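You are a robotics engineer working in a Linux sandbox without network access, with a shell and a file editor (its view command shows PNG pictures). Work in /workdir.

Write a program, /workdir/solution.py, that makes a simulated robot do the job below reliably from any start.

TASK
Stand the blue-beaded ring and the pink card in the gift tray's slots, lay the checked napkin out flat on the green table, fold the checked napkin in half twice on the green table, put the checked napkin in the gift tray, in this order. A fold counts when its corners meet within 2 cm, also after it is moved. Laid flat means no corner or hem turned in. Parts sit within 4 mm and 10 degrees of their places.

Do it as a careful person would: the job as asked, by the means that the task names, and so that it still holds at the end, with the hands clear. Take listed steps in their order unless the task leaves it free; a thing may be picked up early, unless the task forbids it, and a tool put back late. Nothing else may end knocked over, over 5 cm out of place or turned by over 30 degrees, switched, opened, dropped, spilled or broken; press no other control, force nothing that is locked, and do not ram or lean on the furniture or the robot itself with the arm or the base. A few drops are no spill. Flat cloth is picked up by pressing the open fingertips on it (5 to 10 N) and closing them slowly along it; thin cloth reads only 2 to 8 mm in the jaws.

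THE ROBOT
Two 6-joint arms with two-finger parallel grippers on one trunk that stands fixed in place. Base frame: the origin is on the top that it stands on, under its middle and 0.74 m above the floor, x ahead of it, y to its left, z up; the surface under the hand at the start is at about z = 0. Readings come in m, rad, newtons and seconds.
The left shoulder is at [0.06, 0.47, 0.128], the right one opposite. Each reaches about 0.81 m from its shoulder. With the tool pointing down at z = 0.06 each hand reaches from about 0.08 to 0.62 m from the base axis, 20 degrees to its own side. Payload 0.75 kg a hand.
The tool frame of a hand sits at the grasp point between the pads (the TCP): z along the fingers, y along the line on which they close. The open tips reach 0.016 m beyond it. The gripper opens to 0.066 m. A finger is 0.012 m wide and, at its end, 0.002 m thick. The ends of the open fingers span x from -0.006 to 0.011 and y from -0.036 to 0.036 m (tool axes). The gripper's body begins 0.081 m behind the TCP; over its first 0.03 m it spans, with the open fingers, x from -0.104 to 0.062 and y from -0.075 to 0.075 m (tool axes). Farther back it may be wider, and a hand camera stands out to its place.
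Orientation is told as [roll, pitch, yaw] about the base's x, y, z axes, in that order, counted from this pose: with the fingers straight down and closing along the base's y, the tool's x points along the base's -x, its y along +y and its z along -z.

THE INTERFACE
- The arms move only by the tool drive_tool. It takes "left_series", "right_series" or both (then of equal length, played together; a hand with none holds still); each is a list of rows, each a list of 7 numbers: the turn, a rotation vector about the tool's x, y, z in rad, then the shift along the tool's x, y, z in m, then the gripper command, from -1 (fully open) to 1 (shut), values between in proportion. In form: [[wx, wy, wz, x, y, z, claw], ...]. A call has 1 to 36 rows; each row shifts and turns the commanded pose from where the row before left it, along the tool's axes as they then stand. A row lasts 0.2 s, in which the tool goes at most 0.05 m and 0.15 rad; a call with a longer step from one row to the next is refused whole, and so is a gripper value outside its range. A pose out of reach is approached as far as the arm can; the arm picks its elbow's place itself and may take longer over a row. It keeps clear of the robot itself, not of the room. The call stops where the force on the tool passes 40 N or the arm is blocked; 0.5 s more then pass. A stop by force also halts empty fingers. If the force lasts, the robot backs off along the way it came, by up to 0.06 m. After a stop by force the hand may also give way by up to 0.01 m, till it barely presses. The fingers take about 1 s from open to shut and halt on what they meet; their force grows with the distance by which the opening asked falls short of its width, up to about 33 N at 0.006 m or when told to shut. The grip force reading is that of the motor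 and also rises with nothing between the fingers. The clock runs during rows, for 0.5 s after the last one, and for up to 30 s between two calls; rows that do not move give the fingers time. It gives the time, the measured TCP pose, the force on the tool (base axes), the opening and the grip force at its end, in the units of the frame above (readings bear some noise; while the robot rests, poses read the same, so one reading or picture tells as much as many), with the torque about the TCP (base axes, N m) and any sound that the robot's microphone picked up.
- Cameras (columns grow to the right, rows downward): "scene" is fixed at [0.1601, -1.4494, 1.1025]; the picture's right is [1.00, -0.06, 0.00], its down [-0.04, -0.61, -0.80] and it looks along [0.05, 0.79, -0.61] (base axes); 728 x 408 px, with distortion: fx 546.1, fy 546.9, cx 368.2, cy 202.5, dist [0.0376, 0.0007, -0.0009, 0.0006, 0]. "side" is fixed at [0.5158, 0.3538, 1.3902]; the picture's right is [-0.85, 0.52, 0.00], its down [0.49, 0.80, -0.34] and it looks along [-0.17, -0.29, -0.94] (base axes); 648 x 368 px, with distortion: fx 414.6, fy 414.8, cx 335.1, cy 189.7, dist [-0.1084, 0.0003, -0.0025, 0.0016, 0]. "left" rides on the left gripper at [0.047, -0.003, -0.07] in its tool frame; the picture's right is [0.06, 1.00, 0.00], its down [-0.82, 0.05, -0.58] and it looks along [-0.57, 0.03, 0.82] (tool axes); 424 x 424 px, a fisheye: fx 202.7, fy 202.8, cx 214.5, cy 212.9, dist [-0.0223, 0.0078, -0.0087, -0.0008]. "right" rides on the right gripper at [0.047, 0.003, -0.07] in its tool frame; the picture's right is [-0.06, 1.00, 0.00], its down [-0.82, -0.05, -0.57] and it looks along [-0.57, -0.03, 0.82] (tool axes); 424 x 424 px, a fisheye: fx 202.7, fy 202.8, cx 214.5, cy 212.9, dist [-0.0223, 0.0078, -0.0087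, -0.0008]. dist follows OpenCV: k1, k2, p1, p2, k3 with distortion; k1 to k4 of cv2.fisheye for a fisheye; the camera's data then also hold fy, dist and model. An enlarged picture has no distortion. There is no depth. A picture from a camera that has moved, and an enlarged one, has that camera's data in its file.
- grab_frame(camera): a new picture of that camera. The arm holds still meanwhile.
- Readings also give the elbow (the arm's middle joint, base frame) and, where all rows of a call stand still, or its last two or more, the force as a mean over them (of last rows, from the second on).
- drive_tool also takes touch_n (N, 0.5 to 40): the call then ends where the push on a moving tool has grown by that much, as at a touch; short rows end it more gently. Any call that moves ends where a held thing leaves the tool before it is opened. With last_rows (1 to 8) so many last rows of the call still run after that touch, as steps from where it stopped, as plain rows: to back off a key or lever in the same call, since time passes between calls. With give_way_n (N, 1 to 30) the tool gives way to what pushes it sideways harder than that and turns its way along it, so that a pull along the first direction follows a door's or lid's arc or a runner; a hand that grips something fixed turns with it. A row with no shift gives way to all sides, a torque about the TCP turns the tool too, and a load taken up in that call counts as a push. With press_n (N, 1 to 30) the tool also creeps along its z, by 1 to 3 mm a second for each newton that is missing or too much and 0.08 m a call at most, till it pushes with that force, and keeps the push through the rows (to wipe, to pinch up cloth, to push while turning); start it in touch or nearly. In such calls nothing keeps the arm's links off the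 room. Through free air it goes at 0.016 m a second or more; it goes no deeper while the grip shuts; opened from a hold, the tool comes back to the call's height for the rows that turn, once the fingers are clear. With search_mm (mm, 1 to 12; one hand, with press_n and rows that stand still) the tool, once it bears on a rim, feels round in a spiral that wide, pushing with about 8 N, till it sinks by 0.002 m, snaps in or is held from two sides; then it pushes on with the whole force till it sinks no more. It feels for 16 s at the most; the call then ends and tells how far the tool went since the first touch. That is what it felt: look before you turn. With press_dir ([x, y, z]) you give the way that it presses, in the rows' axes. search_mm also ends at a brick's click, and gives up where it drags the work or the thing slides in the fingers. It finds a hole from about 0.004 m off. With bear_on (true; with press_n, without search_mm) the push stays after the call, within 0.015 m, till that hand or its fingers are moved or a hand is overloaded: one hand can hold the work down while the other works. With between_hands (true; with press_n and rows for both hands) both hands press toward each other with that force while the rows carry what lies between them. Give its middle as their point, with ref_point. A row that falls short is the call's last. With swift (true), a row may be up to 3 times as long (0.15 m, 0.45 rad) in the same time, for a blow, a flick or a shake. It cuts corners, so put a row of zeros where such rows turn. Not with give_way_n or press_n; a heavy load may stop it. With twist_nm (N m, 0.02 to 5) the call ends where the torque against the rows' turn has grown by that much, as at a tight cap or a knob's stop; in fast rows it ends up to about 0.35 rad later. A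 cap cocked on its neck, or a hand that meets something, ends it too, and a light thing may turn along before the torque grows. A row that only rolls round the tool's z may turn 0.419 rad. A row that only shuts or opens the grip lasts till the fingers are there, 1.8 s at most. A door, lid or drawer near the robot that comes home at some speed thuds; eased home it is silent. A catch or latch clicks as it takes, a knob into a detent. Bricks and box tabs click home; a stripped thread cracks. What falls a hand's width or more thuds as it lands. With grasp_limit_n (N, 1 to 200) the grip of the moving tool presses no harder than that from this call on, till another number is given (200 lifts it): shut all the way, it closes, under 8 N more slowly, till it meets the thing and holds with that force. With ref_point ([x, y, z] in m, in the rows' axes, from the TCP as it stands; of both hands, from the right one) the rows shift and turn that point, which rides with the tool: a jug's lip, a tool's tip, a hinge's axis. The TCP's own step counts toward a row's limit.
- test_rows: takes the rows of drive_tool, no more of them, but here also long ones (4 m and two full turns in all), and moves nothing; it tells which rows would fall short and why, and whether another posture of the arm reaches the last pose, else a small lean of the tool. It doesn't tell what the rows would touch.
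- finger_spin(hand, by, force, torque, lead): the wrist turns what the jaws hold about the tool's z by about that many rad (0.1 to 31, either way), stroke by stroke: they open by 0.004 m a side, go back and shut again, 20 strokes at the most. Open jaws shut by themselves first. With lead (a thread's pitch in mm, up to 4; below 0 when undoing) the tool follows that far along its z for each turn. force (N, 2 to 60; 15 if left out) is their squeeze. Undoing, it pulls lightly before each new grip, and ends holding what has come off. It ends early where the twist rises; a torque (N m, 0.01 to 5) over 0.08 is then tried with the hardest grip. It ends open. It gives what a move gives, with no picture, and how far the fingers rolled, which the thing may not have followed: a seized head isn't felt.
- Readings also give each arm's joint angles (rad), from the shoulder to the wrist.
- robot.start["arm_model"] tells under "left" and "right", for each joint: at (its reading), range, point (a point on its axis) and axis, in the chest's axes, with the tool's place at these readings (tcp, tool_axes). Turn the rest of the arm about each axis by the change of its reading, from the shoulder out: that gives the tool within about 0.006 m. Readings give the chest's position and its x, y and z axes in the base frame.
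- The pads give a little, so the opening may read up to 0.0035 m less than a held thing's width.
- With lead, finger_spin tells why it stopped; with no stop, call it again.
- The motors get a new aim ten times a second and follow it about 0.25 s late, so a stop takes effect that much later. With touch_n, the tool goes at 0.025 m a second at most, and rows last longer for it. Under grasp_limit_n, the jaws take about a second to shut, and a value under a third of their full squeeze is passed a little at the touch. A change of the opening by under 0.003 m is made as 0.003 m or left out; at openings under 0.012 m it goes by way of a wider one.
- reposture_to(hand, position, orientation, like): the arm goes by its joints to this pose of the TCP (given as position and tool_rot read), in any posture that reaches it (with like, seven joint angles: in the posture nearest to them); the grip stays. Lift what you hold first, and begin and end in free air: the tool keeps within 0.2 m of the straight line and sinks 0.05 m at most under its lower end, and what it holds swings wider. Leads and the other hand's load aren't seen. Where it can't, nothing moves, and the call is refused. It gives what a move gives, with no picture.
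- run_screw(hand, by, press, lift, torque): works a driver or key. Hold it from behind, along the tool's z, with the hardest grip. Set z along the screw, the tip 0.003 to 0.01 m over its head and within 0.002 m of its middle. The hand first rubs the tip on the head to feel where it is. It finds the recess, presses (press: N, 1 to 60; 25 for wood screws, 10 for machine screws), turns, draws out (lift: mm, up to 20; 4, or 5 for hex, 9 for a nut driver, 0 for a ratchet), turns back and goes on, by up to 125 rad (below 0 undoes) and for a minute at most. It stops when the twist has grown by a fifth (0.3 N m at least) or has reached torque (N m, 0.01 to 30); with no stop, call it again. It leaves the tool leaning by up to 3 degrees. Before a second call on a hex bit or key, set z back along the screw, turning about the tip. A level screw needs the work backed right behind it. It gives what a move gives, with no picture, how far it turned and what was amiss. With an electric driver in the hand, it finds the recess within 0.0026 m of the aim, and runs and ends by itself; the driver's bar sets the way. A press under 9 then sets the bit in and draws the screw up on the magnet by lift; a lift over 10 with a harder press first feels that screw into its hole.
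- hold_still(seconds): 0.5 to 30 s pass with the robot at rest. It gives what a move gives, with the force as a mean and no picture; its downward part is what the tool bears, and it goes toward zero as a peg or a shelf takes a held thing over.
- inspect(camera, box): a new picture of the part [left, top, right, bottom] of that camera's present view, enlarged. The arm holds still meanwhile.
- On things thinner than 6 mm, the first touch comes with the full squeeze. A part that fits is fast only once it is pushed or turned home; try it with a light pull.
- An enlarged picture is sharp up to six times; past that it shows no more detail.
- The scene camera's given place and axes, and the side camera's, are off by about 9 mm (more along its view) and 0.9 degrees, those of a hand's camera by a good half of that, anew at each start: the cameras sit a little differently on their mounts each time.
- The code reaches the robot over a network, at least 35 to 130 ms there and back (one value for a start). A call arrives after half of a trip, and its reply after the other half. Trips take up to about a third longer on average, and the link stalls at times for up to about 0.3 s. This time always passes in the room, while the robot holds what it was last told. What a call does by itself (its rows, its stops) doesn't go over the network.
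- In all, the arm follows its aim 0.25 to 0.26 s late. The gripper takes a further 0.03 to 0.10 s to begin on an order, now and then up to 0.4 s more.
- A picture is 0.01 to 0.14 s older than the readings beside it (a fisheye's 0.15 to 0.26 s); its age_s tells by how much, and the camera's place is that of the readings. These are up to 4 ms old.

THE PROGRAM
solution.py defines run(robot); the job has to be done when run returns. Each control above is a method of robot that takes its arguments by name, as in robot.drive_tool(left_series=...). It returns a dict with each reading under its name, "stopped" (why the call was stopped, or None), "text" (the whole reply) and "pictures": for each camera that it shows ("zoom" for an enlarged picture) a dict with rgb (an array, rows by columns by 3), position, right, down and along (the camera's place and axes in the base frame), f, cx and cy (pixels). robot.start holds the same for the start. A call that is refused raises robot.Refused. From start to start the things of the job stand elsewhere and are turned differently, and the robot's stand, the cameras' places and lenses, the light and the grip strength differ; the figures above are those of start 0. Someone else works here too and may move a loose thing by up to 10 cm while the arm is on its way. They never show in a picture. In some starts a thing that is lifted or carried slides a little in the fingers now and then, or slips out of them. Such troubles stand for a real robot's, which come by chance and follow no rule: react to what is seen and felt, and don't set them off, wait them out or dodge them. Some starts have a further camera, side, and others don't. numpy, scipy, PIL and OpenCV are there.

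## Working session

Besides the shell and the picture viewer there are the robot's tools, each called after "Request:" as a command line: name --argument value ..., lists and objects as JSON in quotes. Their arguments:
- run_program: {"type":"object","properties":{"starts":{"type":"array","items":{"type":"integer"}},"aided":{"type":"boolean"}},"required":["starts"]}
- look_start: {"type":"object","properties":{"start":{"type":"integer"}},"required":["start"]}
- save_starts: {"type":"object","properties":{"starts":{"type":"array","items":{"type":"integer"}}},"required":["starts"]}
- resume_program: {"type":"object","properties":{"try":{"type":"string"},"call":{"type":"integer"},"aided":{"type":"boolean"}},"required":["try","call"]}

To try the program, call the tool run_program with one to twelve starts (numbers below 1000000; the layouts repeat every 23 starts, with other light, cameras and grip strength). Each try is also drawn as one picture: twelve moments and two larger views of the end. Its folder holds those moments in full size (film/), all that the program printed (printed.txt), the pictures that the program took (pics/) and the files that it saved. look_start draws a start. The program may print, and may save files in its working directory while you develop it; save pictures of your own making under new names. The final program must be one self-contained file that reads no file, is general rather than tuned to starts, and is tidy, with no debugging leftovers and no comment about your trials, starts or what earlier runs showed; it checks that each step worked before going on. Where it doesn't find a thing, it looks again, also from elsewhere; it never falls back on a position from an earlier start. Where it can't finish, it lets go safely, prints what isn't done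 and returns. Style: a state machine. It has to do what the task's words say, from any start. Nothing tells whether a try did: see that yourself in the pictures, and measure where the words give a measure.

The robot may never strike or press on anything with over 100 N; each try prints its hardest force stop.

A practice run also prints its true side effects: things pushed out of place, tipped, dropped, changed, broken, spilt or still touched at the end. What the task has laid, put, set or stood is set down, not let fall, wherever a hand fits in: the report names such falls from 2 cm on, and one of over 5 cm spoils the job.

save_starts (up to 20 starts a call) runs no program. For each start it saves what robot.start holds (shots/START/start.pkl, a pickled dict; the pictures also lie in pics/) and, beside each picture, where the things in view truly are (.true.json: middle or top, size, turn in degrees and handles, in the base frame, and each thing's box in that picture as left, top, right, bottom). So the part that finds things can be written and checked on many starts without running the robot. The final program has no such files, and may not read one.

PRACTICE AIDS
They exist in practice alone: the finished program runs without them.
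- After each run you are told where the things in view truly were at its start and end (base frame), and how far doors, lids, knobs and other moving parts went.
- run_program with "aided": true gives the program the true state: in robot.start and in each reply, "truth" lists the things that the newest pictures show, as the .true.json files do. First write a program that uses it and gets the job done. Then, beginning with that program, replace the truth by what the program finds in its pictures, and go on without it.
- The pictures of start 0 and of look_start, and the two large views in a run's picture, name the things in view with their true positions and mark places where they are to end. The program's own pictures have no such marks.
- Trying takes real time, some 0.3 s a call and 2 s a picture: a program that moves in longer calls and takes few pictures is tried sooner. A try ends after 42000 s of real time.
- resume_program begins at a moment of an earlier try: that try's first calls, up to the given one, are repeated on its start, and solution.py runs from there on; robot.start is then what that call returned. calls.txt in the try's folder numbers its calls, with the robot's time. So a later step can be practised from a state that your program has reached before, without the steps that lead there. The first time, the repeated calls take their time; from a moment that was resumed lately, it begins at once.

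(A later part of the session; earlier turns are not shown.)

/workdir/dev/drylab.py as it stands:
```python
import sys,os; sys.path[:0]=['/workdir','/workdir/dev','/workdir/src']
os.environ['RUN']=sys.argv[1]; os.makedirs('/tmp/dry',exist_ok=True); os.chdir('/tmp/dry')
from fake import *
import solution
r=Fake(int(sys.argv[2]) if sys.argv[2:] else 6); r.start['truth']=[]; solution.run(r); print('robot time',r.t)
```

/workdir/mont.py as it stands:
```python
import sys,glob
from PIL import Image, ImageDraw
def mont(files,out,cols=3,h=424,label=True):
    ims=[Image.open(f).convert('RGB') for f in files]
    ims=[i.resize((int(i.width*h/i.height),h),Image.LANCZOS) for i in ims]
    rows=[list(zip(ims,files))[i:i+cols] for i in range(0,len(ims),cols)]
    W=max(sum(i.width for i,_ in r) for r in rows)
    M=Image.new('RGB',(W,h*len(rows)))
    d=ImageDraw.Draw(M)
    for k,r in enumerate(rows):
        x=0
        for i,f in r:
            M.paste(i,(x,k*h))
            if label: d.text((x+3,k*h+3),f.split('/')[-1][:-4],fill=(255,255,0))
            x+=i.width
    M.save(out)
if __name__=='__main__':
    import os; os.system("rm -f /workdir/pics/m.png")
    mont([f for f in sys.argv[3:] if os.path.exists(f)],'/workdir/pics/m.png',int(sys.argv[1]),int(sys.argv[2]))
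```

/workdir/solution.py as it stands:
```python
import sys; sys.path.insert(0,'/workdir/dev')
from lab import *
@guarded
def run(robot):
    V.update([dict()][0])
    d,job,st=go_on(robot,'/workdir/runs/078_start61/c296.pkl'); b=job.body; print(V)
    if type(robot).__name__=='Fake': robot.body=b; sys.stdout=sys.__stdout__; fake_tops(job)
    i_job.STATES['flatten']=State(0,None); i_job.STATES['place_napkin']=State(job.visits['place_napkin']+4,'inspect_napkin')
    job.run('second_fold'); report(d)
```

```bash
cd /workdir; cat runs/088_start61/out.txt; python mont.py 5 380 runs/088_start61/v/*.png
```

```text
{}
296 t480 == second_fold
  page [[-0.2, -0.1, -1.0, -1.0], [-0.1, -0.6, -0.8, -1.0], [0.7, 0.5, -0.5, 0.5]]
 303 cloth nipped [218 -10   5] 0.0022 | [ 549 -117    6] [ 214 -158    1] [ 211 -153    1] [ 550 -114    3]
 304 pinch [[-0.7, 0.5, -0.2]] [0.0022] [0.0022]
 305 cloth pinched [241 -28  48] 0.0022 | [ 550 -117    6] [ 213 -158    1] [ 211 -153    1] [ 550 -114    3]
 310 cloth clasped [241 -27  49] 0.0022 [242 -75  33] 0.0020 | [ 550 -117    6] [ 215 -144   11] [ 213 -140   11] [ 550 -114    3]
 314 cloth alone [242 -73  33] 0.0020 | [ 550 -117    6] [ 215 -142   11] [ 213 -138   11] [ 550 -114    3]
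 316 cloth turned [495 -42  18] 0.0020 | [ 552 -114    5] [ 528 -107   33] [ 480 -112   31] [ 553 -112    3]
 319 cloth stroked [525 -40  11] 0.0302 | [ 553 -114    6] [ 542 -111    5] [ 540 -108    8] [ 553 -112    3]
320 t520 == inspect_napkin
 323 NAP area 0.0311 dev 1 sides [177 175 175 178] folds 2 | open 0.27 top 17 worst 14 [ 540 -108    8] [ 553 -114    6] [ 542 -111    5] [ 553 -112    3] cuts [6 3 5 3]
323 t523 == place_napkin
 330 slid [306  27   7] 0.0659 | [392 110   6] [388  99   6] [384  99   9] [390 111   3]
331 t538 == inspect_napkin
 334 NAP area 0.0310 dev 3 sides [178 178 173 173] folds 2 | open 0.26 top 18 worst 16 [384  99   9] [392 110   6] [388  99   6] [390 112   3] cuts [2 4 3 4]
334 t541 == stow_napkin
  tray [ 0.333  -0.3309  0.0044] 0.6171875
  page [[0.1, -0.2, -1.0, 0.0], [0.6, -0.2, -0.8, 0.1], [-0.1, 0.8, -0.6, -1.0]]
 345 cloth nipped [249 -34   5] 0.0088 | [394 122   6] [391 111   5] [388 110   9] [391 123   3]
 346 pinch [[-1.2, 0.3, 0.6]] [0.0088] [0.0016]
 347 cloth pinched [272 -17  48] 0.0016 | [395 127   6] [393 116   5] [390 115   9] [393 128   3]
 352 cloth clasped [271 -14  48] 0.0016 [317 -20  33] 0.0031 | [395 128   6] [394 116   5] [391 116   8] [393 128   3]
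 356 cloth alone [318 -20  33] 0.0030 | [395 128   6] [394 116   5] [391 116   8] [393 129   3]
 358 cloth drawn [ 317 -390   26] 0.0032 | [ 391 -231   15] [ 394 -251    9] [ 392 -252   10] [ 389 -226   11]
 360 cloth opened [ 317 -400   20] 0.0203 | [ 391 -231   14] [ 394 -251    8] [ 392 -253   10] [ 389 -226   11]
361 t586 == inspect_napkin
 364 NAP area 0.0292 dev 6 sides [175 168 172 167] folds None | open 0.27 top 25 worst 27 [ 391 -231   14] [ 389 -226   11] [ 393 -253   10] [ 394 -251    8] cuts [3 9 1 6]
364 t591 == block_back
All done.
END 595 calls 365 ring [ 454 -270   51] y90 t0 card [ 454 -390   43] y90 t0 stand [256 443  13] y-50 t0 block [123 290  15] y-74 t0 open 0.27 top 25 worst 27 [ 391 -231   14] [ 389 -226   11] [ 393 -253   10] [ 394 -251    8]
```

View /workdir/pics/m.png

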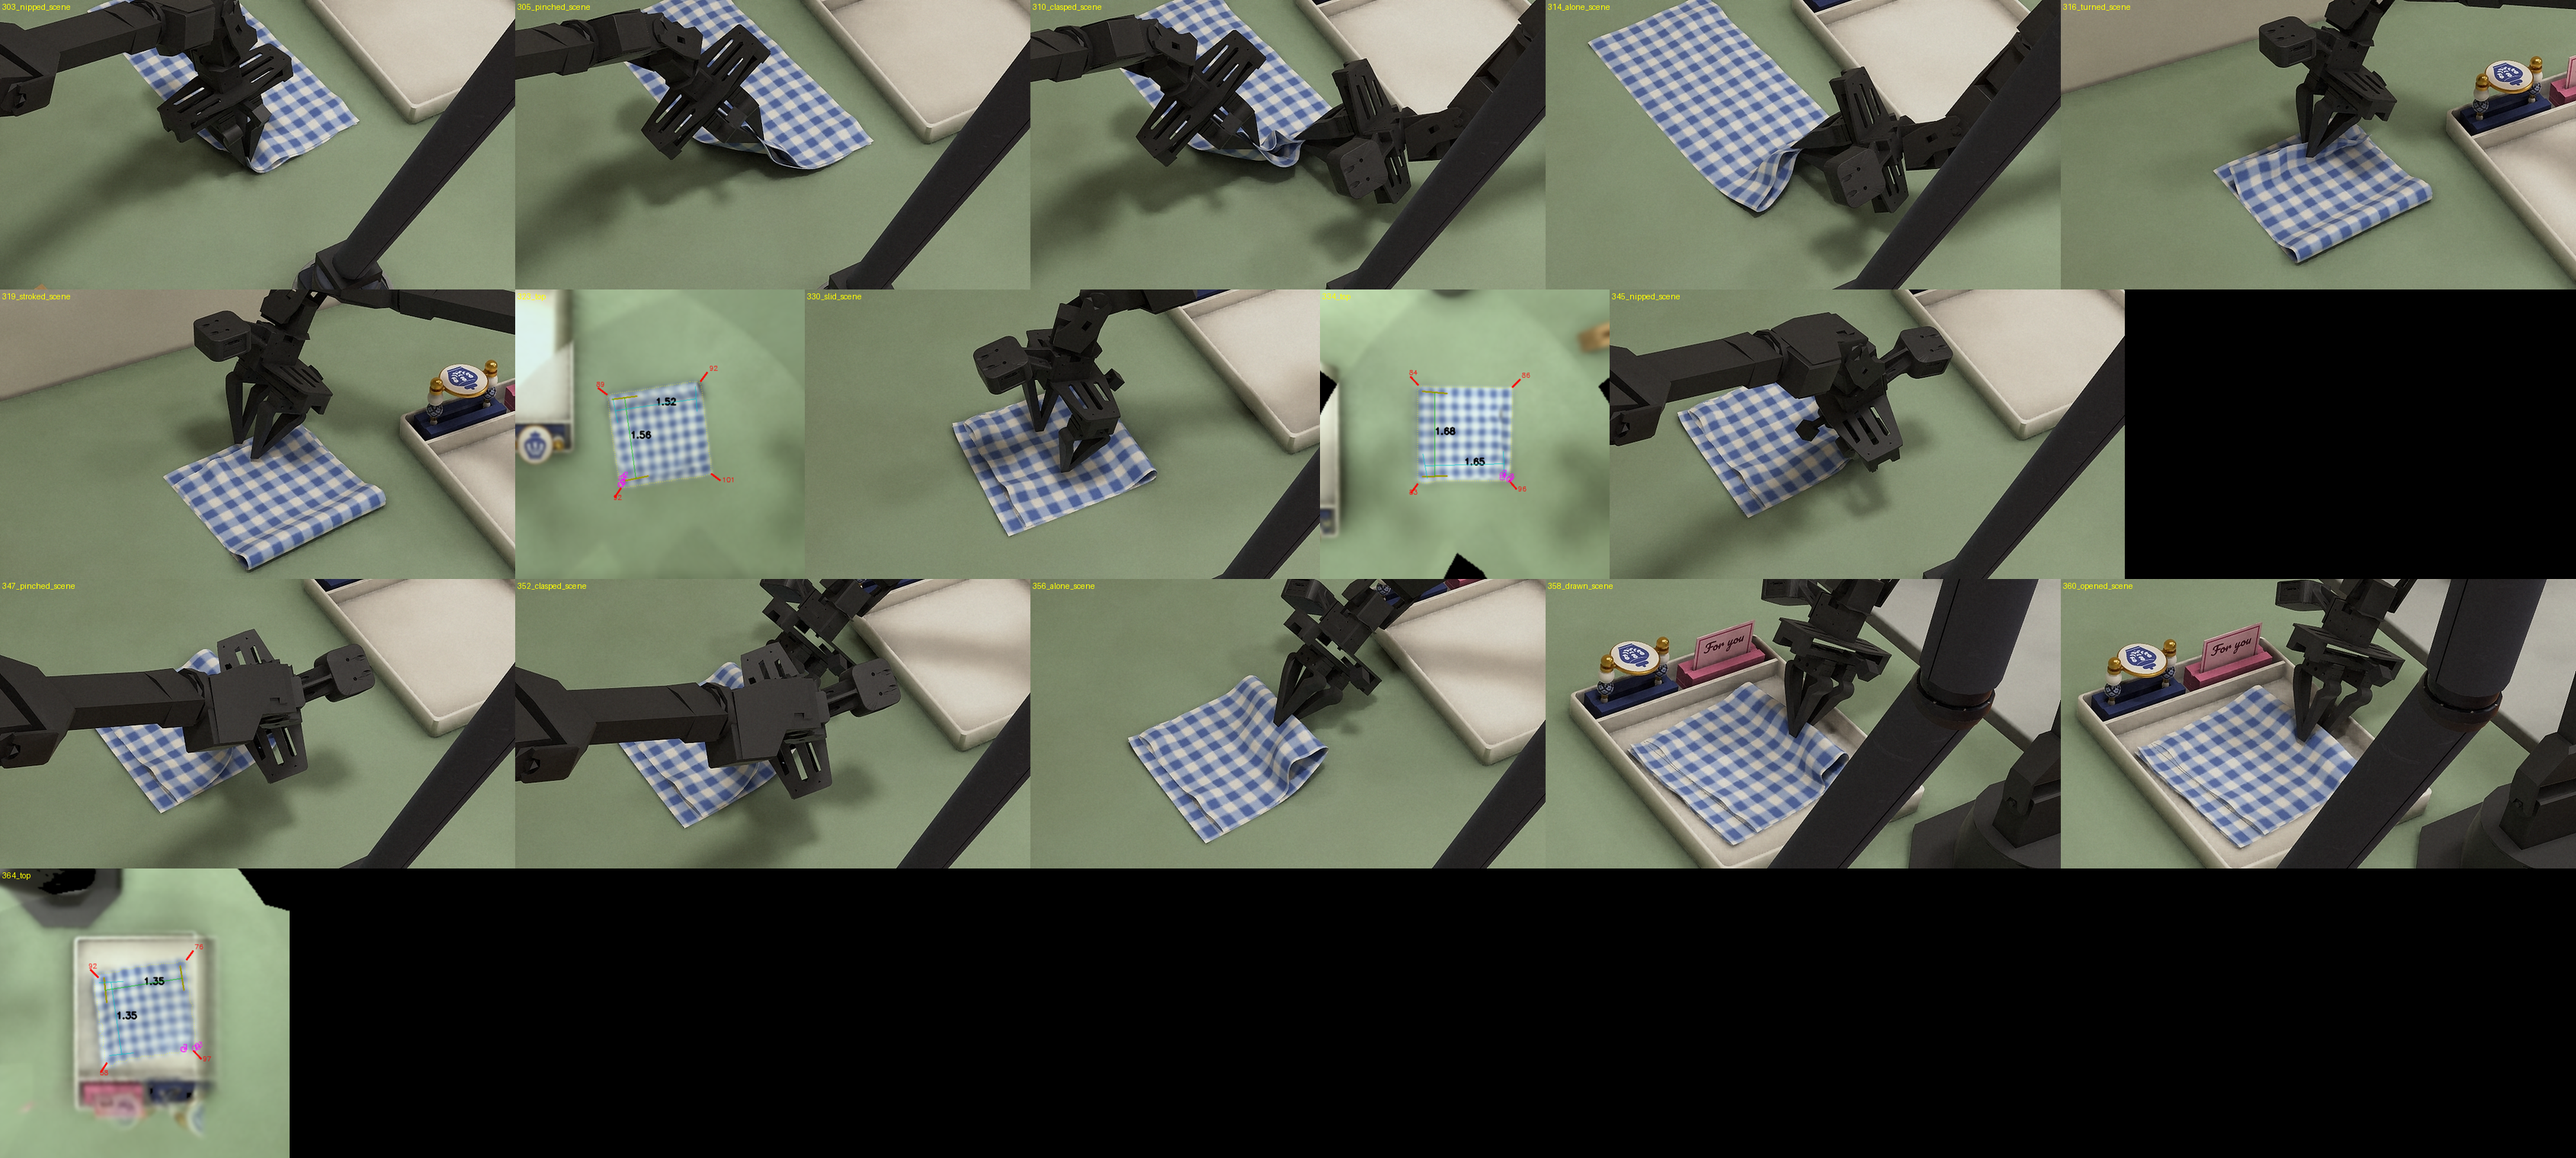

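```bash
cd /workdir; sed -i 's/V.update(\[dict()\]\[0\])/V.update([dict(more=0.016)][runno()-89])/' solution.py; python dev/drylab.py 89 15 2>&1 | tail -3
```

```text
All done.
END 95 calls 342 ring [ 454 -270   51] y90 t0 card [ 454 -390   43] y90 t0 stand [256 443  13] y-50 t0 block [123 290  15] y-74 t0 open 0.51 top 10 pairs 4 6 [ 216 -157    1] [ 213 -152    1] [ 550 -118    5] [ 550 -115    3]
robot time 95.80000000000001
```

Request:
resume_program --try "078_start61" --call 296 --aided true

```text
start 61: the program ran to its end; ended at 623 s after 85 calls; force stops 0; side effects: none; picture: runs/089_start61/film.png
truly, at the start (base frame, m): blue-beaded ring middle [0.087, 0.217, 0.038], turned 177.0 degrees; pink card middle [0.257, 0.444, 0.038], turned -51.0 degrees; checked napkin middle [0.426, 0.271, 0.022], its own corners [[0.341, 0.341, 0.001], [0.37, 0.213, 0.001], [0.39, 0.226, 0.025], [0.544, 0.361, 0.001]], 21% lying open; green table top [0.33, 0.005, 0.0], turned -90.0 degrees; gift tray top [0.305, -0.33, 0.005], turned -90.0 degrees; card stand middle [0.258, 0.444, 0.013], turned -51.0 degrees; ring block middle [0.123, 0.29, 0.015], turned -74.0 degrees; gift tray middle [0.33, -0.33, 0.016], turned -90.0 degrees
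truly, at the end (base frame, m): blue-beaded ring middle [0.454, -0.27, 0.051], turned 90.0 degrees; pink card middle [0.454, -0.39, 0.043], turned 90.0 degrees; checked napkin middle [0.32, -0.331, 0.007], its own corners [[0.393, -0.245, 0.011], [0.393, -0.242, 0.013], [0.393, -0.246, 0.014], [0.392, -0.242, 0.009]], 26% lying open; green table top [0.33, 0.005, 0.0], turned -90.0 degrees; gift tray top [0.306, -0.33, 0.005], turned -90.0 degrees; card stand middle [0.256, 0.443, 0.013], turned -50.0 degrees; gift tray middle [0.331, -0.33, 0.016], turned -90.0 degrees; ring block middle [0.123, 0.29, 0.015], turned -74.0 degrees; fretwork pane middle [0.142, -0.7, 0.053], turned 0.0 degrees; fretwork pane middle [0.142, -0.75, 0.053], turned 0.0 degrees
```

```bash
cd /workdir; cat runs/089_start61/out.txt; python mont.py 5 300 runs/089_start61/v/*.png
```

```text
{'more': 0.016}
296 t480 == second_fold
  page [[-0.2, -0.1, -1.0, -1.0], [-0.1, -0.6, -0.8, -1.0], [0.7, 0.5, -0.5, 0.5]]
 303 cloth nipped [219 -11   7] 0.0078 | [ 550 -117    6] [ 215 -160    1] [ 213 -155    1] [ 551 -114    4]
 304 pinch [[-1.5, 0.6, -0.3]] [0.0078] [0.0023]
 305 cloth pinched [241 -28  47] 0.0023 | [ 550 -115    6] [ 213 -152    3] [ 212 -156    1] [ 551 -113    4]
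 310 cloth clasped [241 -27  48] 0.0023 [243 -75  33] 0.0022 | [ 550 -115    6] [ 216 -148   13] [ 213 -153   12] [ 551 -113    4]
 314 cloth alone [243 -73  34] 0.0022 | [ 550 -115    6] [ 216 -142    6] [ 213 -147    3] [ 551 -113    4]
 316 cloth turned [510 -40  15] 0.0022 | [ 552 -115    7] [ 501 -115   31] [ 486 -118   25] [ 552 -113    3]
 319 cloth stroked [541 -37  14] 0.0303 | [ 552 -115    6] [ 553 -112    8] [ 550 -115   18] [ 552 -113    3]
320 t521 == inspect_napkin
 323 NAP area 0.0310 dev 1 sides [176 176 177 174] folds 2 | open 0.26 top 18 worst 15 [ 550 -115   18] [ 553 -112    8] [ 552 -115    6] [ 552 -113    3] cuts [6 3 7 3]
323 t524 == place_napkin
 330 slid [307  26   6] 0.0659 | [389 111   6] [386 113   8] [388 108  18] [387 112   3]
331 t539 == inspect_napkin
 334 NAP area 0.0308 dev 2 sides [174 176 175 176] folds 2 | open 0.27 top 19 worst 16 [387 109  19] [385 113   9] [388 112   6] [386 112   3] cuts [3 3 4 7]
334 t542 == stow_napkin
  tray [ 0.3343 -0.3312  0.003 ] 0.6640625
  page [[0.1, -0.2, -1.0, 0.0], [0.6, -0.2, -0.8, 0.1], [-0.1, 0.8, -0.6, -1.0]]
 344 cloth nipped [249 -32   5] 0.0083 | [390 121   6] [387 123   8] [389 118  18] [388 122   3]
   !! 345 ['stopped in row 4 (left hand): the held thing left the tool; the commanded pose is now the measured one']
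stow_napkin: stopped in row 4 (left hand): the held thing left the tool; the commanded pose is now the measured one
   at play:123<run:142<follow:146<move:149<clasp:474<stow:572<stow_napkin:227
348 t566 == inspect_napkin
 351 NAP area 0.0308 dev 2 sides [174 170 178 177] folds 2 | open 0.26 top 18 worst 15 [390 121  18] [388 125   8] [390 124   6] [389 124   3] cuts [4 3 4 6]
351 t569 == stow_napkin
  tray [ 0.3334 -0.3313  0.0001] 0.609375
  page [[0.2, -0.2, -1.0, -0.1], [0.6, -0.1, -0.8, 0.0], [-0.2, 0.8, -0.6, -1.0]]
 361 cloth nipped [275 -34   6] 0.0018 | [389 130   6] [386 131   7] [389 127  15] [387 130   3]
 362 pinch [[-0.6, -0.6, 0.7]] [0.0018] [0.0017]
 363 cloth pinched [294 -14  47] 0.0017 | [389 131   6] [387 132   7] [389 128  15] [388 131   3]
 368 cloth clasped [294 -13  49] 0.0017 [341 -14  33] 0.0036 | [389 132   5] [387 134   7] [389 130  14] [387 132   2]
 372 cloth alone [342 -13  34] 0.0035 | [389 132   5] [387 134   7] [389 130  14] [387 132   2]
 374 cloth drawn [ 322 -393   24] 0.0035 | [ 393 -245   11] [ 393 -243   13] [ 392 -246   14] [ 392 -242    9]
 376 cloth opened [ 322 -401   20] 0.0199 | [ 393 -245   11] [ 393 -242   13] [ 392 -246   14] [ 392 -242    9]
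377 t614 == inspect_napkin
 380 NAP area 0.0284 dev 2 sides [166 165 169 172] folds 2 | open 0.26 top 21 worst 6 [ 393 -246   14] [ 393 -242   13] [ 393 -245   11] [ 392 -242    9] cuts [6 7 3 3]
380 t618 == block_back
All done.
END 623 calls 381 ring [ 454 -270   51] y90 t0 card [ 454 -390   43] y90 t0 stand [256 443  13] y-50 t0 block [123 290  15] y-74 t0 open 0.26 top 21 worst 6 [ 393 -246   14] [ 393 -242   13] [ 393 -245   11] [ 392 -242    9]
```

```bash
cd /workdir; cat dev/sum.py; ls runs | tail -40 | tr '\n' ' '; python dev/sum.py 078 59 58 | cut -c1-220
```

```text
import sys,re,glob
for f in sorted(glob.glob('/workdir/runs/%s_start*/out.txt'%sys.argv[1]),key=lambda f:int(re.search(r'start(\d+)',f).group(1))):
    s=re.search(r'start(\d+)',f).group(1)
    if sys.argv[2:] and s not in sys.argv[2:]: continue
    out=[]; last=None; rep=0
    for l in open(f):
        l=l.strip(); m=None
        if l.startswith('variant'): out.append(l[8:])
        elif m:=re.match(r'(\d+) NAP area (\S+) dev (\d+) sides \[(.*?)\] folds (.*?) \| open (\S+) top (\d+)(?: (pairs \d+ \d+|worst \d+))?.*cuts \[(.*?)\]',l):
            o=float(m[6]); sd=sorted(map(int,m[4].split()))
            out.append('\n   %s:%d%%'%(m[1],o*100)+(' d%s s%d-%d t%s c%d'%(m[3],sd[0],sd[-1],m[7],max(map(int,m[9].split()))) if o>0.85 or m[8] else '')+(' '+m[8] if m[8] else '')+('' if m[5] in('(None, None)','None') else ' F'+m[5].replace(' ','')))
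        elif m:=re.match(r'\d+ hem (\S+)',l): out.append('H'+m[1])
        elif re.match(r'\d+ FLIP',l): out.append('FLIP')
        elif re.match(r'\d+ trail',l): out.append('T')
        elif m:=re.match(r'\d+ t\d+ == (turn_out_corner|first_fold|place_napkin|second_fold|stow_napkin)',l): out.append({'turn_out_corner':'TUG','first_fold':'FOLD1','place_napkin':'slide','second_fold':'FOLD2','stow_napkin':'STOW'}[m[1]])
        elif m:=re.match(r'\d+ span 0\.(\d+) -> 0\.(\d+)',l): out.append(m[1]+'>'+m[2])
        elif re.match(r'[a-z_ ]+: ',l) or l.startswith(('FAIL','RIGID','Not done','All done')):
            l=l.replace('; the commanded pose is now the measured one','')[:70]
            if l!=last: out.append('['+l+']')
            last=l
    print('##',s,' '.join(out).replace(' \n   ',' | '))
062_start56 062_start57 063_start6 064_start6 065_start6 066_start6 067_start6 068_start6 069_start6 070_start6 071_start6 072_start6 073_start6 074_start6 075_start6 076_start6 077_start58 077_start59 077_start60 077_start61 077_start62 077_start63 077_start64 077_start65 077_start66 077_start67 077_start68 077_start69 078_start61 079_start61 080_start61 081_start61 082_start61 083_start61 084_start61 085_start61 086_start61 087_start61 088_start61 089_start61 
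```

```bash
cd /workdir; cat src/f_map.py
```

```text
from f_things import *

# ---------------------------------------------------------------------------- the napkin, seen from above

SIDE = 0.34                 # of the napkin
BITE = 0.046                # the jaws' opening for a pinch

Corner = namedtuple("Corner", "index p outward angle true")
Grip = namedtuple("Grip", "p across")       # where to pinch, and the bearing along which the jaws close
# Corners, lengths of the sides, how far the outline strays from the sides, and how far it stays from each corner.
Quad = namedtuple("Quad", "corners sides strays cuts")
Hem = namedtuple("Hem", "merit grips inward length lengthwise")         # lengthwise grips close along the hem


def checks(image, mask):
    """For each cell a number whose angle is four times that of the checks, and whose size is up to one."""
    def blur(values, width, order=0):
        return ndimage.gaussian_filter(values.astype(np.float32), width, order)

    image = (image - blur(image * mask, 5) / np.maximum(blur(mask, 5), 1e-3)) * mask
    saddle = blur(image, 2, (0, 2)) - blur(image, 2, (2, 0)) + 2j * blur(image, 2, (1, 1))
    return mask * saddle ** 2 / np.maximum(blur(np.abs(saddle) ** 2, 4), 1e-4)


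def fit_line(points):
    """A point on the line through these points, and its direction from the first toward the last."""
    direction = np.linalg.svd(points - points.mean(0), full_matrices=False)[2][0]
    return points.mean(0), direction * np.sign(direction @ (points[-1] - points[0]))


def crossing(first, second):
    (a, u), (b, v) = first, second
    return a + u * np.cross(b - a, v)[2] / np.cross(u, v)[2]


class TopView:
    """The napkin as several pictures show it, laid onto a grid at the height of a level."""

    CELL = 0.002

    def __init__(self, pictures, room, level=0.002, centre=(0.37, 0.02), size=(0.8, 1.25)):
        self.origin = at_height(np.asarray(centre[:2]) - np.asarray(size) / 2, level)
        points = self.points(np.moveaxis(np.indices((np.array(size) / self.CELL).astype(int))[::-1], 0, -1))
        total, cloth, weave = (np.zeros(points.shape[:2], kind) for kind in (float, float, complex))
        bed = box_distance(room.boxes["bed"], points) < 0.005
        self.rgb = np.zeros(points.shape)  # dev
        for picture in pictures:
            view = picture.view()
            pixels = view.project(points)
            blue, red = sample(picture.blue, pixels), sample(picture.red, pixels)
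            free = in_sight(picture, points) & (sample(picture.light, pixels) > 0.25)
            weight = np.minimum(ndimage.distance_transform_edt(free) / 10, 1) ** 2
            weight *= (view.p[2] / norm(points - view.p)) ** 4 / norm(points - view.p) ** 2
            share = np.clip((red + 0.5 * blue) / 0.195, 0, 1) * (blue > red)
            share[bed] = ndimage.binary_closing(blue - red > 0.25, np.ones((9, 9)))[bed]
            total += weight
            cloth += weight * share
            weave += weight * checks(blue - red, ndimage.binary_erosion(free & (share > 0.5)))
            self.rgb += weight[..., None] * np.stack([sample(picture.rgb[..., k], pixels) for k in range(3)], -1)  # dev
        seen = total > 0.02
        total = np.maximum(total, 1e-9)
        self.rgb /= total[..., None]  # dev
        self.share, self.weave = cloth / total, weave / total
        self.bare = ndimage.binary_dilation(seen & (self.share < 0.5), iterations=3) * 1.0
        cloth = ndimage.binary_opening(seen & (room.distance(points, ["bed"]) > 0) & (self.share >= 0.5))
        found = blobs(ndimage.binary_fill_holes(cloth), 500)
        if not found:
            raise Unseen("the napkin is not in view")
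        self.mask = max(found, key=lambda blob: np.abs(self.weave[blob]).sum())
        self.depth = (ndimage.distance_transform_edt(self.mask) - 0.5) * self.CELL
        self.cloth = self.points(pixels_of(self.mask))
        self.area, self.middle = len(self.cloth) * self.CELL ** 2, self.cloth.mean(0)
        self.outline = self.trace()
        self.hidden = np.mean(sample(self.bare, self.cells(self.outline)) < 0.5)      # of the outline

    def points(self, cells):
        return self.origin + self.CELL * np.concatenate([cells[..., ::-1], 0 * cells[..., :1]], -1)

    def cells(self, points):
        return (np.asarray(points) - self.origin)[..., 1::-1] / self.CELL

    def trace(self):
        """Points round the napkin, a cell apart and counter-clockwise."""
        fine = cv2.resize(ndimage.gaussian_filter(self.mask.astype(np.float32), 0.7), None, fx=3, fy=3) > 0.5
        contour = max(cv2.findContours(fine.astype(np.uint8), cv2.RETR_EXTERNAL, cv2.CHAIN_APPROX_NONE)[0], key=len)
        points = ndimage.gaussian_filter1d(self.points((contour[:, 0] - 1) / 3), 2, axis=0, mode="wrap")
        along = np.r_[0, np.cumsum(norm(np.diff(points, axis=0)))]
        return np.array([np.interp(np.arange(0, along[-1], self.CELL), along, c) for c in points.T]).T

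    def at(self, index):
        return self.outline[np.asarray(index) % len(self.outline)]

    def grain(self, point, radius=0.018):
        """Bearing of the checks round a point, up to quarter turns, and how plain it is."""
        weave = self.weave[self.mask][norm(self.cloth - point) < radius]
        return -np.angle(weave.sum()) / 4, abs(weave.sum()) / max(np.abs(weave).sum(), 1e-9)

    def corners(self, span=13):
        """The outline's convex corners; true ones are square, with both sides along the checks."""
        index = np.arange(len(self.outline))
        back, on = (unit(self.at(index + k * span) - self.at(index + k * 2)) for k in (-1, 1))
        turn = np.arctan2(np.cross(-back, on)[:, 2], (-back * on).sum(1))
        corners = []
        for i in np.flatnonzero((turn > 0.5) & (turn == ndimage.maximum_filter1d(turn, span, mode="wrap"))):
            sides = [fit_line(self.at(i + k * np.arange(3, span + 1))) for k in (-1, 1)]
            p, inward = crossing(*sides), unit(sides[0][1] + sides[1][1])
            p = p if norm(p - self.at(i)) < 0.008 else self.at(i)
            angle = np.arccos(np.clip(sides[0][1] @ sides[1][1], -1, 1))
            grain, plain = self.grain(p + 0.025 * inward)
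            askew = abs(wrap(bearing(inward) + np.pi / 4 - grain, np.pi / 2))
            square = np.exp(-((angle - 1.52) / 0.35) ** 2 - (askew / 0.3) ** 2) * min(1, 0.4 + plain)
            pointed = 0.6 * np.clip((1.3 - angle) / 0.3, 0, 1)
            if sample(self.bare, self.cells(self.at(i + np.arange(-span, span + 1)))).min() > 0.5:
                corners.append(Corner(i, p, -inward, angle, max(square, pointed)))
        return corners

    def has_room(self, grip):
        """Whether both open fingertips would stand on the cloth."""
        tips = [grip.p + a * (BITE / 2 + 0.003) * heading(grip.across) + b * 0.006 * heading(grip.across + np.pi / 2)
                for a in (1, -1) for b in (1, -1)]
        return sample(self.depth, self.cells(tips)).min() > 0.003

    def grip_at(self, indices, lengthwise):
        """The first grip across or along the outline, at one of these places, that has room."""
        sense = np.sign(indices[-1] - indices[0])
        for i in indices:
            along = fit_line(self.at(i + sense * np.arange(-4, 13)))[1]
            inward = sense * np.cross(Z, along)
            grip = Grip(self.at(i) + 0.013 * inward, bearing(along)) if lengthwise else Grip(
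                self.at(i) + (BITE / 2 + 0.009) * inward, bearing(inward))
            if self.has_room(grip):
                return grip
        return None

    def straight_run(self, corner, sense, corners):
        """The places of the outline from a corner on, for as long as it runs about straight."""
        run = corner.index + sense * np.arange(int(1.06 * SIDE / self.CELL))
        for end in range(20, len(run)):
            points = self.at(run[:end]) - corner.p
            if np.abs(np.cross(unit(points[-1]), points)[:, 2]).max() > 0.008 + 0.04 * norm(points[-1]):
                break
        last = [(k, other) for other in corners for k in range(max(20, end - 20), min(end + 5, len(run)))
                if (run[k] - other.index) % len(self.outline) == 0]
        return (run[:last[0][0] + 1], last[0][1].true) if last else (run[:end - 8], 0.0)

    def hems(self):
        """Straight stretches of the outline to spread the napkin by, the likeliest whole hems first."""
        corners, hems = self.corners(), []
        for corner, sense in itertools.product(corners, (1, -1)):
            run, true = self.straight_run(corner, sense, corners)
            a, b = self.at(run[[0, -1]])
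            length = norm(b - a)
            if length < 0.12:
                continue
            inward = sense * np.cross(Z, unit(b - a))
            grains = [self.grain(p + 0.014 * inward, 0.015)[0] for p in self.at(run[6:-6:8])]
            along = np.mean(np.abs(wrap(np.array(grains) - bearing(b - a), np.pi / 2)) < 0.3)
            merit = length / SIDE * (0.4 + along) + 0.5 * (corner.true + true) - 0.1 * inward[0]
            for lengthwise, least, reach in ((False, 0.1, 0.016), (True, 0.16, 0.034)):
                grips = [self.grip_at(ends[4:len(run) // 2], lengthwise) for ends in (run, run[::-1])]
                if None not in grips and norm(grips[0].p - grips[1].p) > least:
                    short = sum(max(abs((grip.p - end) @ unit(b - a)) - reach, 0) for grip, end in zip(grips, (a, b)))
                    hems.append(Hem(merit - 6 * short + 3 * lengthwise * (length - 0.24), grips, inward, length, lengthwise))
        return sorted(hems, key=lambda hem: -hem.merit)

    def quad(self):
        """Straight sides fitted to the outline."""
        corners = np.c_[cv2.boxPoints(cv2.minAreaRect(self.outline[:, :2].astype(np.float32))), [self.origin[2]] * 4]
        for _ in range(3):
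            along = unit(np.roll(corners, -1, 0) - corners)
            off = np.abs(np.cross(along, self.outline[:, None] - corners)[..., 2])
            apart = norm(self.outline[:, None] - corners)
            inner = apart.min(1) > 0.012 + 1.4 * apart.min(0).clip(0, 0.03)[apart.argmin(1)]
            points = [self.outline[inner & (off.argmin(1) == k)] for k in range(4)]
            if min(map(len, points)) < 10:
                return Quad(corners, np.zeros(4), 1.0, np.ones(4))
            sides = [fit_line(side) for side in points]
            corners = np.array([crossing(sides[k - 1], sides[k]) for k in range(4)])
        return Quad(corners, norm(np.roll(corners, -1, 0) - corners), off.min(1)[inner].max(),
                    norm(self.outline[:, None] - corners).min(0))

    def across(self, facing):
        """The middles of the side that about faces a way, and of the side opposite."""
        corners = self.quad().corners
        middles = (corners + np.roll(corners, -1, 0)) / 2
        k = np.argmax(unit(middles - corners.mean(0)) @ facing)
        return middles[k], middles[k - 2]
```

```bash
cd /workdir; python dev/sum.py 077 | cut -c1-1500
```

```text
## 58 {} | 219:23% T | 235:39% H1.88 230>247 | 253:63% H2.13L 215>238 | 277:97% d9 s337-347 t23 c30 H2.30L 232>276 | 302:100% d6 s342-348 t8 c7 F(0,0) FOLD1 320>322 | 321:50% d4 s171-353 t30 c7 pairs 6 27 F(1,None) slide | 333:50% d3 s173-347 t32 c7 pairs 5 26 F(1,None) FOLD2 | 359:25% d7 s145-184 t38 c22 worst 41 H1.35 [flatten: stopped in row 5 (right hand): the held thing left the tool] | 377:24% d8 s141-195 t34 c26 worst 40 H0.75 127>159 | 395:25% d20 s134-260 t49 c90 pairs 41 48 T [flatten: a pinch came up empty] | 406:24% d18 s137-250 t47 c89 pairs 40 44 T | 423:37% H1.27L 124>154 | 442:65% H1.71L [flatten: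 no way through [[0.49, -0.08, 0.02], [0.23, -0.12, 0.02]]] | 450:65% H1.38L [flatten: a pinch came up empty] | 469:61% [Not done: lay the napkin out flat; fold the napkin twice; put the napk]
## 59 {} | 148:21% T | 165:35% H0.85L 237>308 | 192:53% H1.74L 193>269 | 214:63% H1.82L 195>221 | 239:85% H2.41L 229>254 | 262:97% d13 s334-349 t20 c12 H2.32L 231>250 | 284:98% d5 s338-343 t11 c8 F(None,0) H2.50L [flatten: no way through [[0.52, 0.11, 0.04], [0.49, -0.17, 0.04]]] | 292:98% d5 s338-343 t11 c7 F(0,0) FOLD1 314>316 | 311:50% d8 s167-351 t24 c9 pairs 7 11 F(None,1) H2.76L [flatten: no way through [[0.38, 0.12, 0.01], [0.35, -0.16, 0.01]]] | 320:50% d8 s166-351 t24 c9 pairs 7 11 F(None,1) H2.08L | 329:50% d8 s165-350 t24 c10 pairs 7 11 F(None,1) H2.08L 234>258 | 354:49% d5 s165-346 t18 c8 pairs 6 6 F(1,1) H2.58L 237>254 | 378:48% H1.85L 234>254 | 403:48% H1.85L 236>255 [flatten: no way through [[0.49, 0.15, -0.0], [0.49, -0.15, -0.0]]] | 429:53% H1.50L 186>217 | 449:91% d9 s292-356 t24 c40 H1.89L 212>237 | 473:99% d3 s341-346 t10 c16 [Not done: lay the napkin out flat; fold the napkin twice; put the napk]
## 60 {} [RIGID FAILED 1] | 253:21% T | 269:47% H1.33 166>171 | 286:36% H0.71 171>190 | 304:36% H0.57 170>215 | 324:38% H0.83 186>212 | 343:49% H1.25 229>242 | 362:83% H1.72L 215>252 | 386:96% d5 s334-343 t30 c21 H2.01L 193>216 | 406:74% H1.78L [flatten: a pinch came up empty] | 426:72% H1.53 237>263 | 446:80% H1.64L 199>236 | 470:83% [while letting go: the stand is nowhere to be seen] [Not done: lay the napkin out flat; fold the napkin twice; put the napk]
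## 61 {} | 150:21% T | 167:43% H1.56 208>223 | 186:82% H2.35L 230>273 | 213:99% d7 s339-354 t19 c16 H2.53L [flatten: no way through [[0.21, 0.12, 0.02], [0.49, 0.12, 0.02]]] | 221:99% d7 s337-356 t19 c14 H2.41L FLIP 230>256 | 240:86% d4 s287-348 t29 c21 H2.50L 234>260 | 266:99% d3 s344-350 t13 c7 F(0,0) FOLD1 321>323 | 285:53% d2 s174-353 t10 c5 pairs 4 8 F(1,1) slide | 296:52% d2 s175-344 t9 c5 pairs 5 8 F(1,1) FOLD2 | 321:26% d2 s174-178 t33 c8 worst 28 F(2,None) slide | 333:26% d3 s174-176 t30 c7 worst 30 F(2,None) slide | 345:26% d2 s173-177 t32 c9 worst 35 F(2,None) slide | 357:26% d3 s173-177 t32 c9 worst 38 F(2,None) slide | 369:26% d3 s171-179 t34 c9 worst 37 F(2,None) slide | 380:27% d3 s172-178 t33 c8 worst 36 F(2,None) slide | 392:26% d3 s171-179 t35 c10 worst 37 F(2,None) slide | 404:26% d3 s165-181 t33 c9 worst 40 F(2,None) slide | 416:26% d3 s164-179 t32 c8 worst 39 F(2,None) slide | 428:26% d4 s162-180 t31 c9 worst 40 F(2,None) slide | 440:26% d4 s160-180 t32 c9 worst 41 F(2,None) slide | 451:25% d4 s160-179 t32 c8 worst 40 F(2,None) slide | 463:25% d4 s159-179 t33 c9 worst 40 F(2,None) slide | 475:26% d5 s161-180 t33 c9 worst 42 H1.66 [flatten: a pinch came up empty] | 491:25% d4 s164-176 t39 c22 worst 36 H1.54 148>157 | 509:43% d2 s172-313 t35 c11 pairs 8 11 [Not done: lay the napkin out flat; fold the napkin twice; put the napk]
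## 62 {} [RIGID FAILED 1] | 273:24% T [flatten: stopped in row 5 (left hand): the held thing left the tool] | 285:26% T | 302:44% H0.75L 242>256 | 324:67% H1.01 247>308 | 345:89% d14 s309-338 t33 c6 H2.70L 227>257 | 371:97% d8 s333-347 t31 c11 H2.47L 240>244 | 391:94% d7 s330-344 t30 c30 H2.37L 234>253 | 413:94% d21 s326-350 t30 c17 H2.04L 219>236 | 440:90% d21 s316-347 t31 c29 H1.63L 193>224 | 458:91% d9 s303-353 t31 c28 H2.03L 222>239 | 482:95% d7 s332-348 t31 c25 [while letting go: the stand is nowhere to be seen] [Not done: lay the napkin out flat; fold the napkin twice; put the napk]
## 63 {} [RIGID FAILED 1] | 242:24% T | 259:34% H1.87L 196>253 | 286:50% H1.17L 167>203 | 307:48% H0.92L [flatten: no way through [[0.34, 0.14, 0.02], [0.3, -0.02, 0.02]]] | 315:48% H0.79 172>178 | 332:81% H2.68L 238>256 | 357:88% d39 s313-330 t34 c48 H1.79L 198>231 | 381:92% d30 s318-339 t35 c14 H2.39L 225>256 | 405:94% d28 s312-350 t41 c7 H2.70L 237>257 | 430:96% d43 s310-351 t34 c16 H2.22L 242>246 | 454:92% d38 s318-346 t33 c19 H2.03L 215>242 | 482:93% d47 s289-354 t34 c21 H2.13L 231>258 | 506:94% d47 s286-362 t34 c22 [while letting go: the stand is nowhere to be seen] [Not done: lay the napkin out flat; fold the napkin twice; put the napk]
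## 64 {} [ring: the ring is not where it was] [ring: the ring is nowhere to be seen] [RIGID FAILED 0] | 255:28% T | 269:46% T | 285:54% T | 301:30% T | 317:44% T [flatten: a pinch came up empty] | 328:43% T | 344:41% T | 360:33% T | 376:28% [Not done: lay the napkin out flat; fold the napkin twice; put the napk]
## 65 {} [RIGID FAILED 1] | 228:22% T | 244:35% H1.18L 164>222 | 265:73% H2.32L 235>253 | 287:93% d48 s313-342 t35 c7 H2.73L 235>261 | 316:94% d50 s299-351 t34 c9 H2.18L 234>253 | 339:94% d46 s305-346 t34 c6 H2.67L [flatten: stopped in row 18 (left hand): the held thing left the tool] | 356:19% T [flatten: a pinch came up empty] | 367:19% T | 384:27% T | 400:24% T | 417:23% T | 433:26% H0.65 162>291 | 460:56% H1.41L 172>287 | 486:61% [while letting go: the stand is nowhere to be seen] [Not done: lay the napkin out flat; fold the napkin twice; put the napk]
## 66 {} [ring: the ring is not where it was] [RIGID FAILED 1] | 282:26% T | 298:27% H1.02 [flatten: a pinch came up empty] | 316:28% H0.53L 133>177 | 336:35% H1.95L 211>258 | 360:72% H1.49L 189>215 | 379:76% H1.90L [flatten: no way through [[0.22, 0.13, 0.0], [0.19, -0.08, 0.01]]] | 388:75% H1.62L [flatten: no way through [[0.44, -0.12, 0.02], [0.21, -0.1, 0.02]]] | 396:75% H1.19 243>260 | 413:76% H1.69L 218>252 | 438:93% d5 s322-341 t29 c25 H2.04L 234>239 | 458:92% d5 s316-349 t31 c32 [while letting go: the stand is nowhere to be seen] [Not done: lay the napkin out flat; fold the napkin twice; put the napk]
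## 67 {} [ring: the ring is not where it was] [ring: the fallen ring is not in the hand as it was grasped] | 208:25% T | 224:27% T | 241:34% H1.32 259>279 | 259:67% H2.70L [flatten: no way through [[0.46, 0.1, 0.01], [0.4, -0.17, 0.01]]] | 268:67% H1.98L [flatten: no way through [[0.46, 0.1, 0.01], [0.4, -0.16, 0.01]]] | 277:67% H1.48 297>313 | 296:86% d4 s305-348 t32 c11 H2.21L 238>253 | 323:90% d14 s304-342 t16 c15 H1.79L 207>222 | 346:89% d21 s299-341 t27 c32 H2.05L 193>219 | 366:85% H2.28L 227>253 | 390:87% d23 s270-350 t29 c23 H2.06L 231>254 | 412:91% d9 s291-348 t19 c14 H2.16L [flatten: no way through [[0.21, 0.17, 0.02], [0.49, 0.12, 0.02]]] | 420:91% d9 s293-348 t19 c14 H1.62L 166>186 | 438:84% [Not done: lay the napkin out flat; fold the napkin twice; put the napk]
## 68 {} [ring: the ring is not where it was] [RIGID FAILED 1] | 263:22% T | 277:33% H1.85L [flatten: a pinch came up empty] | 296:32% H1.54L | 315:31% H0.78L 193>324 | 342:53% H1.01L [flatten: no way through [[0.31, -0.07, 0.02], [0.49, -0.15, 0.02]]] | 350:53% H0.61 221>265 | 370:65% H1.77L 203>235 | 393:83% H2.46L 237>254 | 414:93% d7 s307-359 t32 c15 H2.32L 238>255 | 437:92% d34 s306-359 t30 c20 H2.41L 230>255 | 463:97% d9 s330-353 t29 c10 H2.31L 239>254 | 486:95% d4 s332-349 t31 c20 [while letting go: the stand is nowhere to be seen] [Not done: lay the napkin out flat; fold the napkin twice; put the napk]
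## 69 {} | 169:25% T | 185:35% H1.18 228>259 | 204:42% H1.15 181>208 | 222:67% H1.78 262>316 | 243:81% H2.41L 226>267 | 266:97% d6 s336-346 t12 c25 H2.47L 235>252 | 288:96% d5 s328-348 t14 c20 H2.12L 236>252 | 309:95% d14 s323-350 t20 c27 H2.36L 228>248 | 330:98% d4 s341-344 t7 c21 H2.25L FLIP 236>253 | 349:82% H1.71L 207>235 | 370:99% d3 s341-347 t16 c12 F(None,0) H2.57L 231>271 | 394:99% d3 s342-346 t17 c12 F(None,0) H2.26L FLIP 238>268 | 414:87% d5 s292-344 t17 c16 H2.57L 238>268 | 436:98% d11 s342-349 t12 c17 H2.70L 236>269 | 459:100% d5 s342-346 t9 c9 F(None,0) [Not done: lay the napkin out flat; fold the napkin twice; put the napk]
```

```bash
cd /workdir; grep -h -A1 "^flatten: no way" runs/077_start*/out.txt runs/062*/out.txt | grep -v "^--" | cut -c1-200; grep -n "nip\|def pinch\|def lift\|def press\|def work_jaws" bak/src_086/g_cloth.py | head -20
```

```text
flatten: no way through [[0.49, -0.08, 0.02], [0.23, -0.12, 0.02]]
   at plan:133<follow:141<move:144<press:99<pinch:119<spread:366<flatten:184
flatten: no way through [[0.52, 0.11, 0.04], [0.49, -0.17, 0.04]]
   at plan:133<follow:141<move:144<press:99<pinch:119<spread:366<flatten:184
flatten: no way through [[0.38, 0.12, 0.01], [0.35, -0.16, 0.01]]
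   at plan:133<follow:141<move:144<press:100<pinch:119<spread:366<flatten:184
flatten: no way through [[0.38, 0.12, 0.01], [0.35, -0.16, 0.01]]
   at plan:133<follow:141<move:144<press:100<pinch:119<spread:366<flatten:184
flatten: no way through [[0.49, 0.15, -0.0], [0.49, -0.15, -0.0]]
   at plan:133<work_jaws:133<spread:371<flatten:184
flatten: no way through [[0.21, 0.12, 0.02], [0.49, 0.12, 0.02]]
   at plan:133<follow:141<move:144<press:99<pinch:119<spread:366<flatten:184
flatten: no way through [[0.34, 0.14, 0.02], [0.3, -0.02, 0.02]]
   at plan:133<follow:141<move:144<press:99<pinch:119<spread:366<flatten:184
flatten: no way through [[0.22, 0.13, 0.0], [0.19, -0.08, 0.01]]
   at plan:133<follow:141<move:144<press:100<pinch:119<spread:366<flatten:184
flatten: no way through [[0.44, -0.12, 0.02], [0.21, -0.1, 0.02]]
   at plan:133<follow:141<move:144<press:99<pinch:119<spread:366<flatten:184
flatten: no way through [[0.46, 0.1, 0.01], [0.4, -0.17, 0.01]]
   at plan:133<follow:141<move:144<press:100<pinch:119<spread:366<flatten:184
flatten: no way through [[0.46, 0.1, 0.01], [0.4, -0.16, 0.01]]
   at plan:133<follow:141<move:144<press:100<pinch:119<spread:366<flatten:184
flatten: no way through [[0.21, 0.17, 0.02], [0.49, 0.12, 0.02]]
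   at plan:133<follow:141<move:144<press:99<pinch:119<spread:366<flatten:184
flatten: no way through [[0.31, -0.07, 0.02], [0.49, -0.15, 0.02]]
   at plan:133<follow:141<move:144<press:99<pinch:119<spread:366<flatten:184
flatten: no way through [[0.52, 0.19, 0.02], [0.3, 0.06, 0.02]]
   at plan:125<follow:133<move:136<press:90<pinch:110<spread:355<flatten:184
flatten: no way through [[0.21, 0.07, 0.02], [0.46, 0.09, 0.02]]
   at plan:125<follow:133<move:136<press:90<pinch:110<spread:355<flatten:184
flatten: no way through [[0.46, -0.14, 0.02], [0.2, -0.14, 0.02]]
   at plan:125<follow:133<move:136<press:90<pinch:110<spread:355<flatten:184
flatten: no way through [[0.48, -0.11, 0.02], [0.2, -0.08, 0.02]]
   at plan:125<follow:133<move:136<press:90<pinch:110<spread:355<flatten:184
63:def pinch_choices(body, arm, grip, askew=(0, 0.25, -0.25)):
97:def press(body, poses, force):
105:def lift(body, arms, by=0.018):
115:def nip(body, poses, bite, ways=None):
127:def pinch(body, poses, bite=BITE, ways=None):
128:    nip(body, poses, bite, ways)
132:def work_jaws(body, ways, width):
507:        nip(body, {left: self.pin}, FOLD_BITE, {left: -self.way})
```

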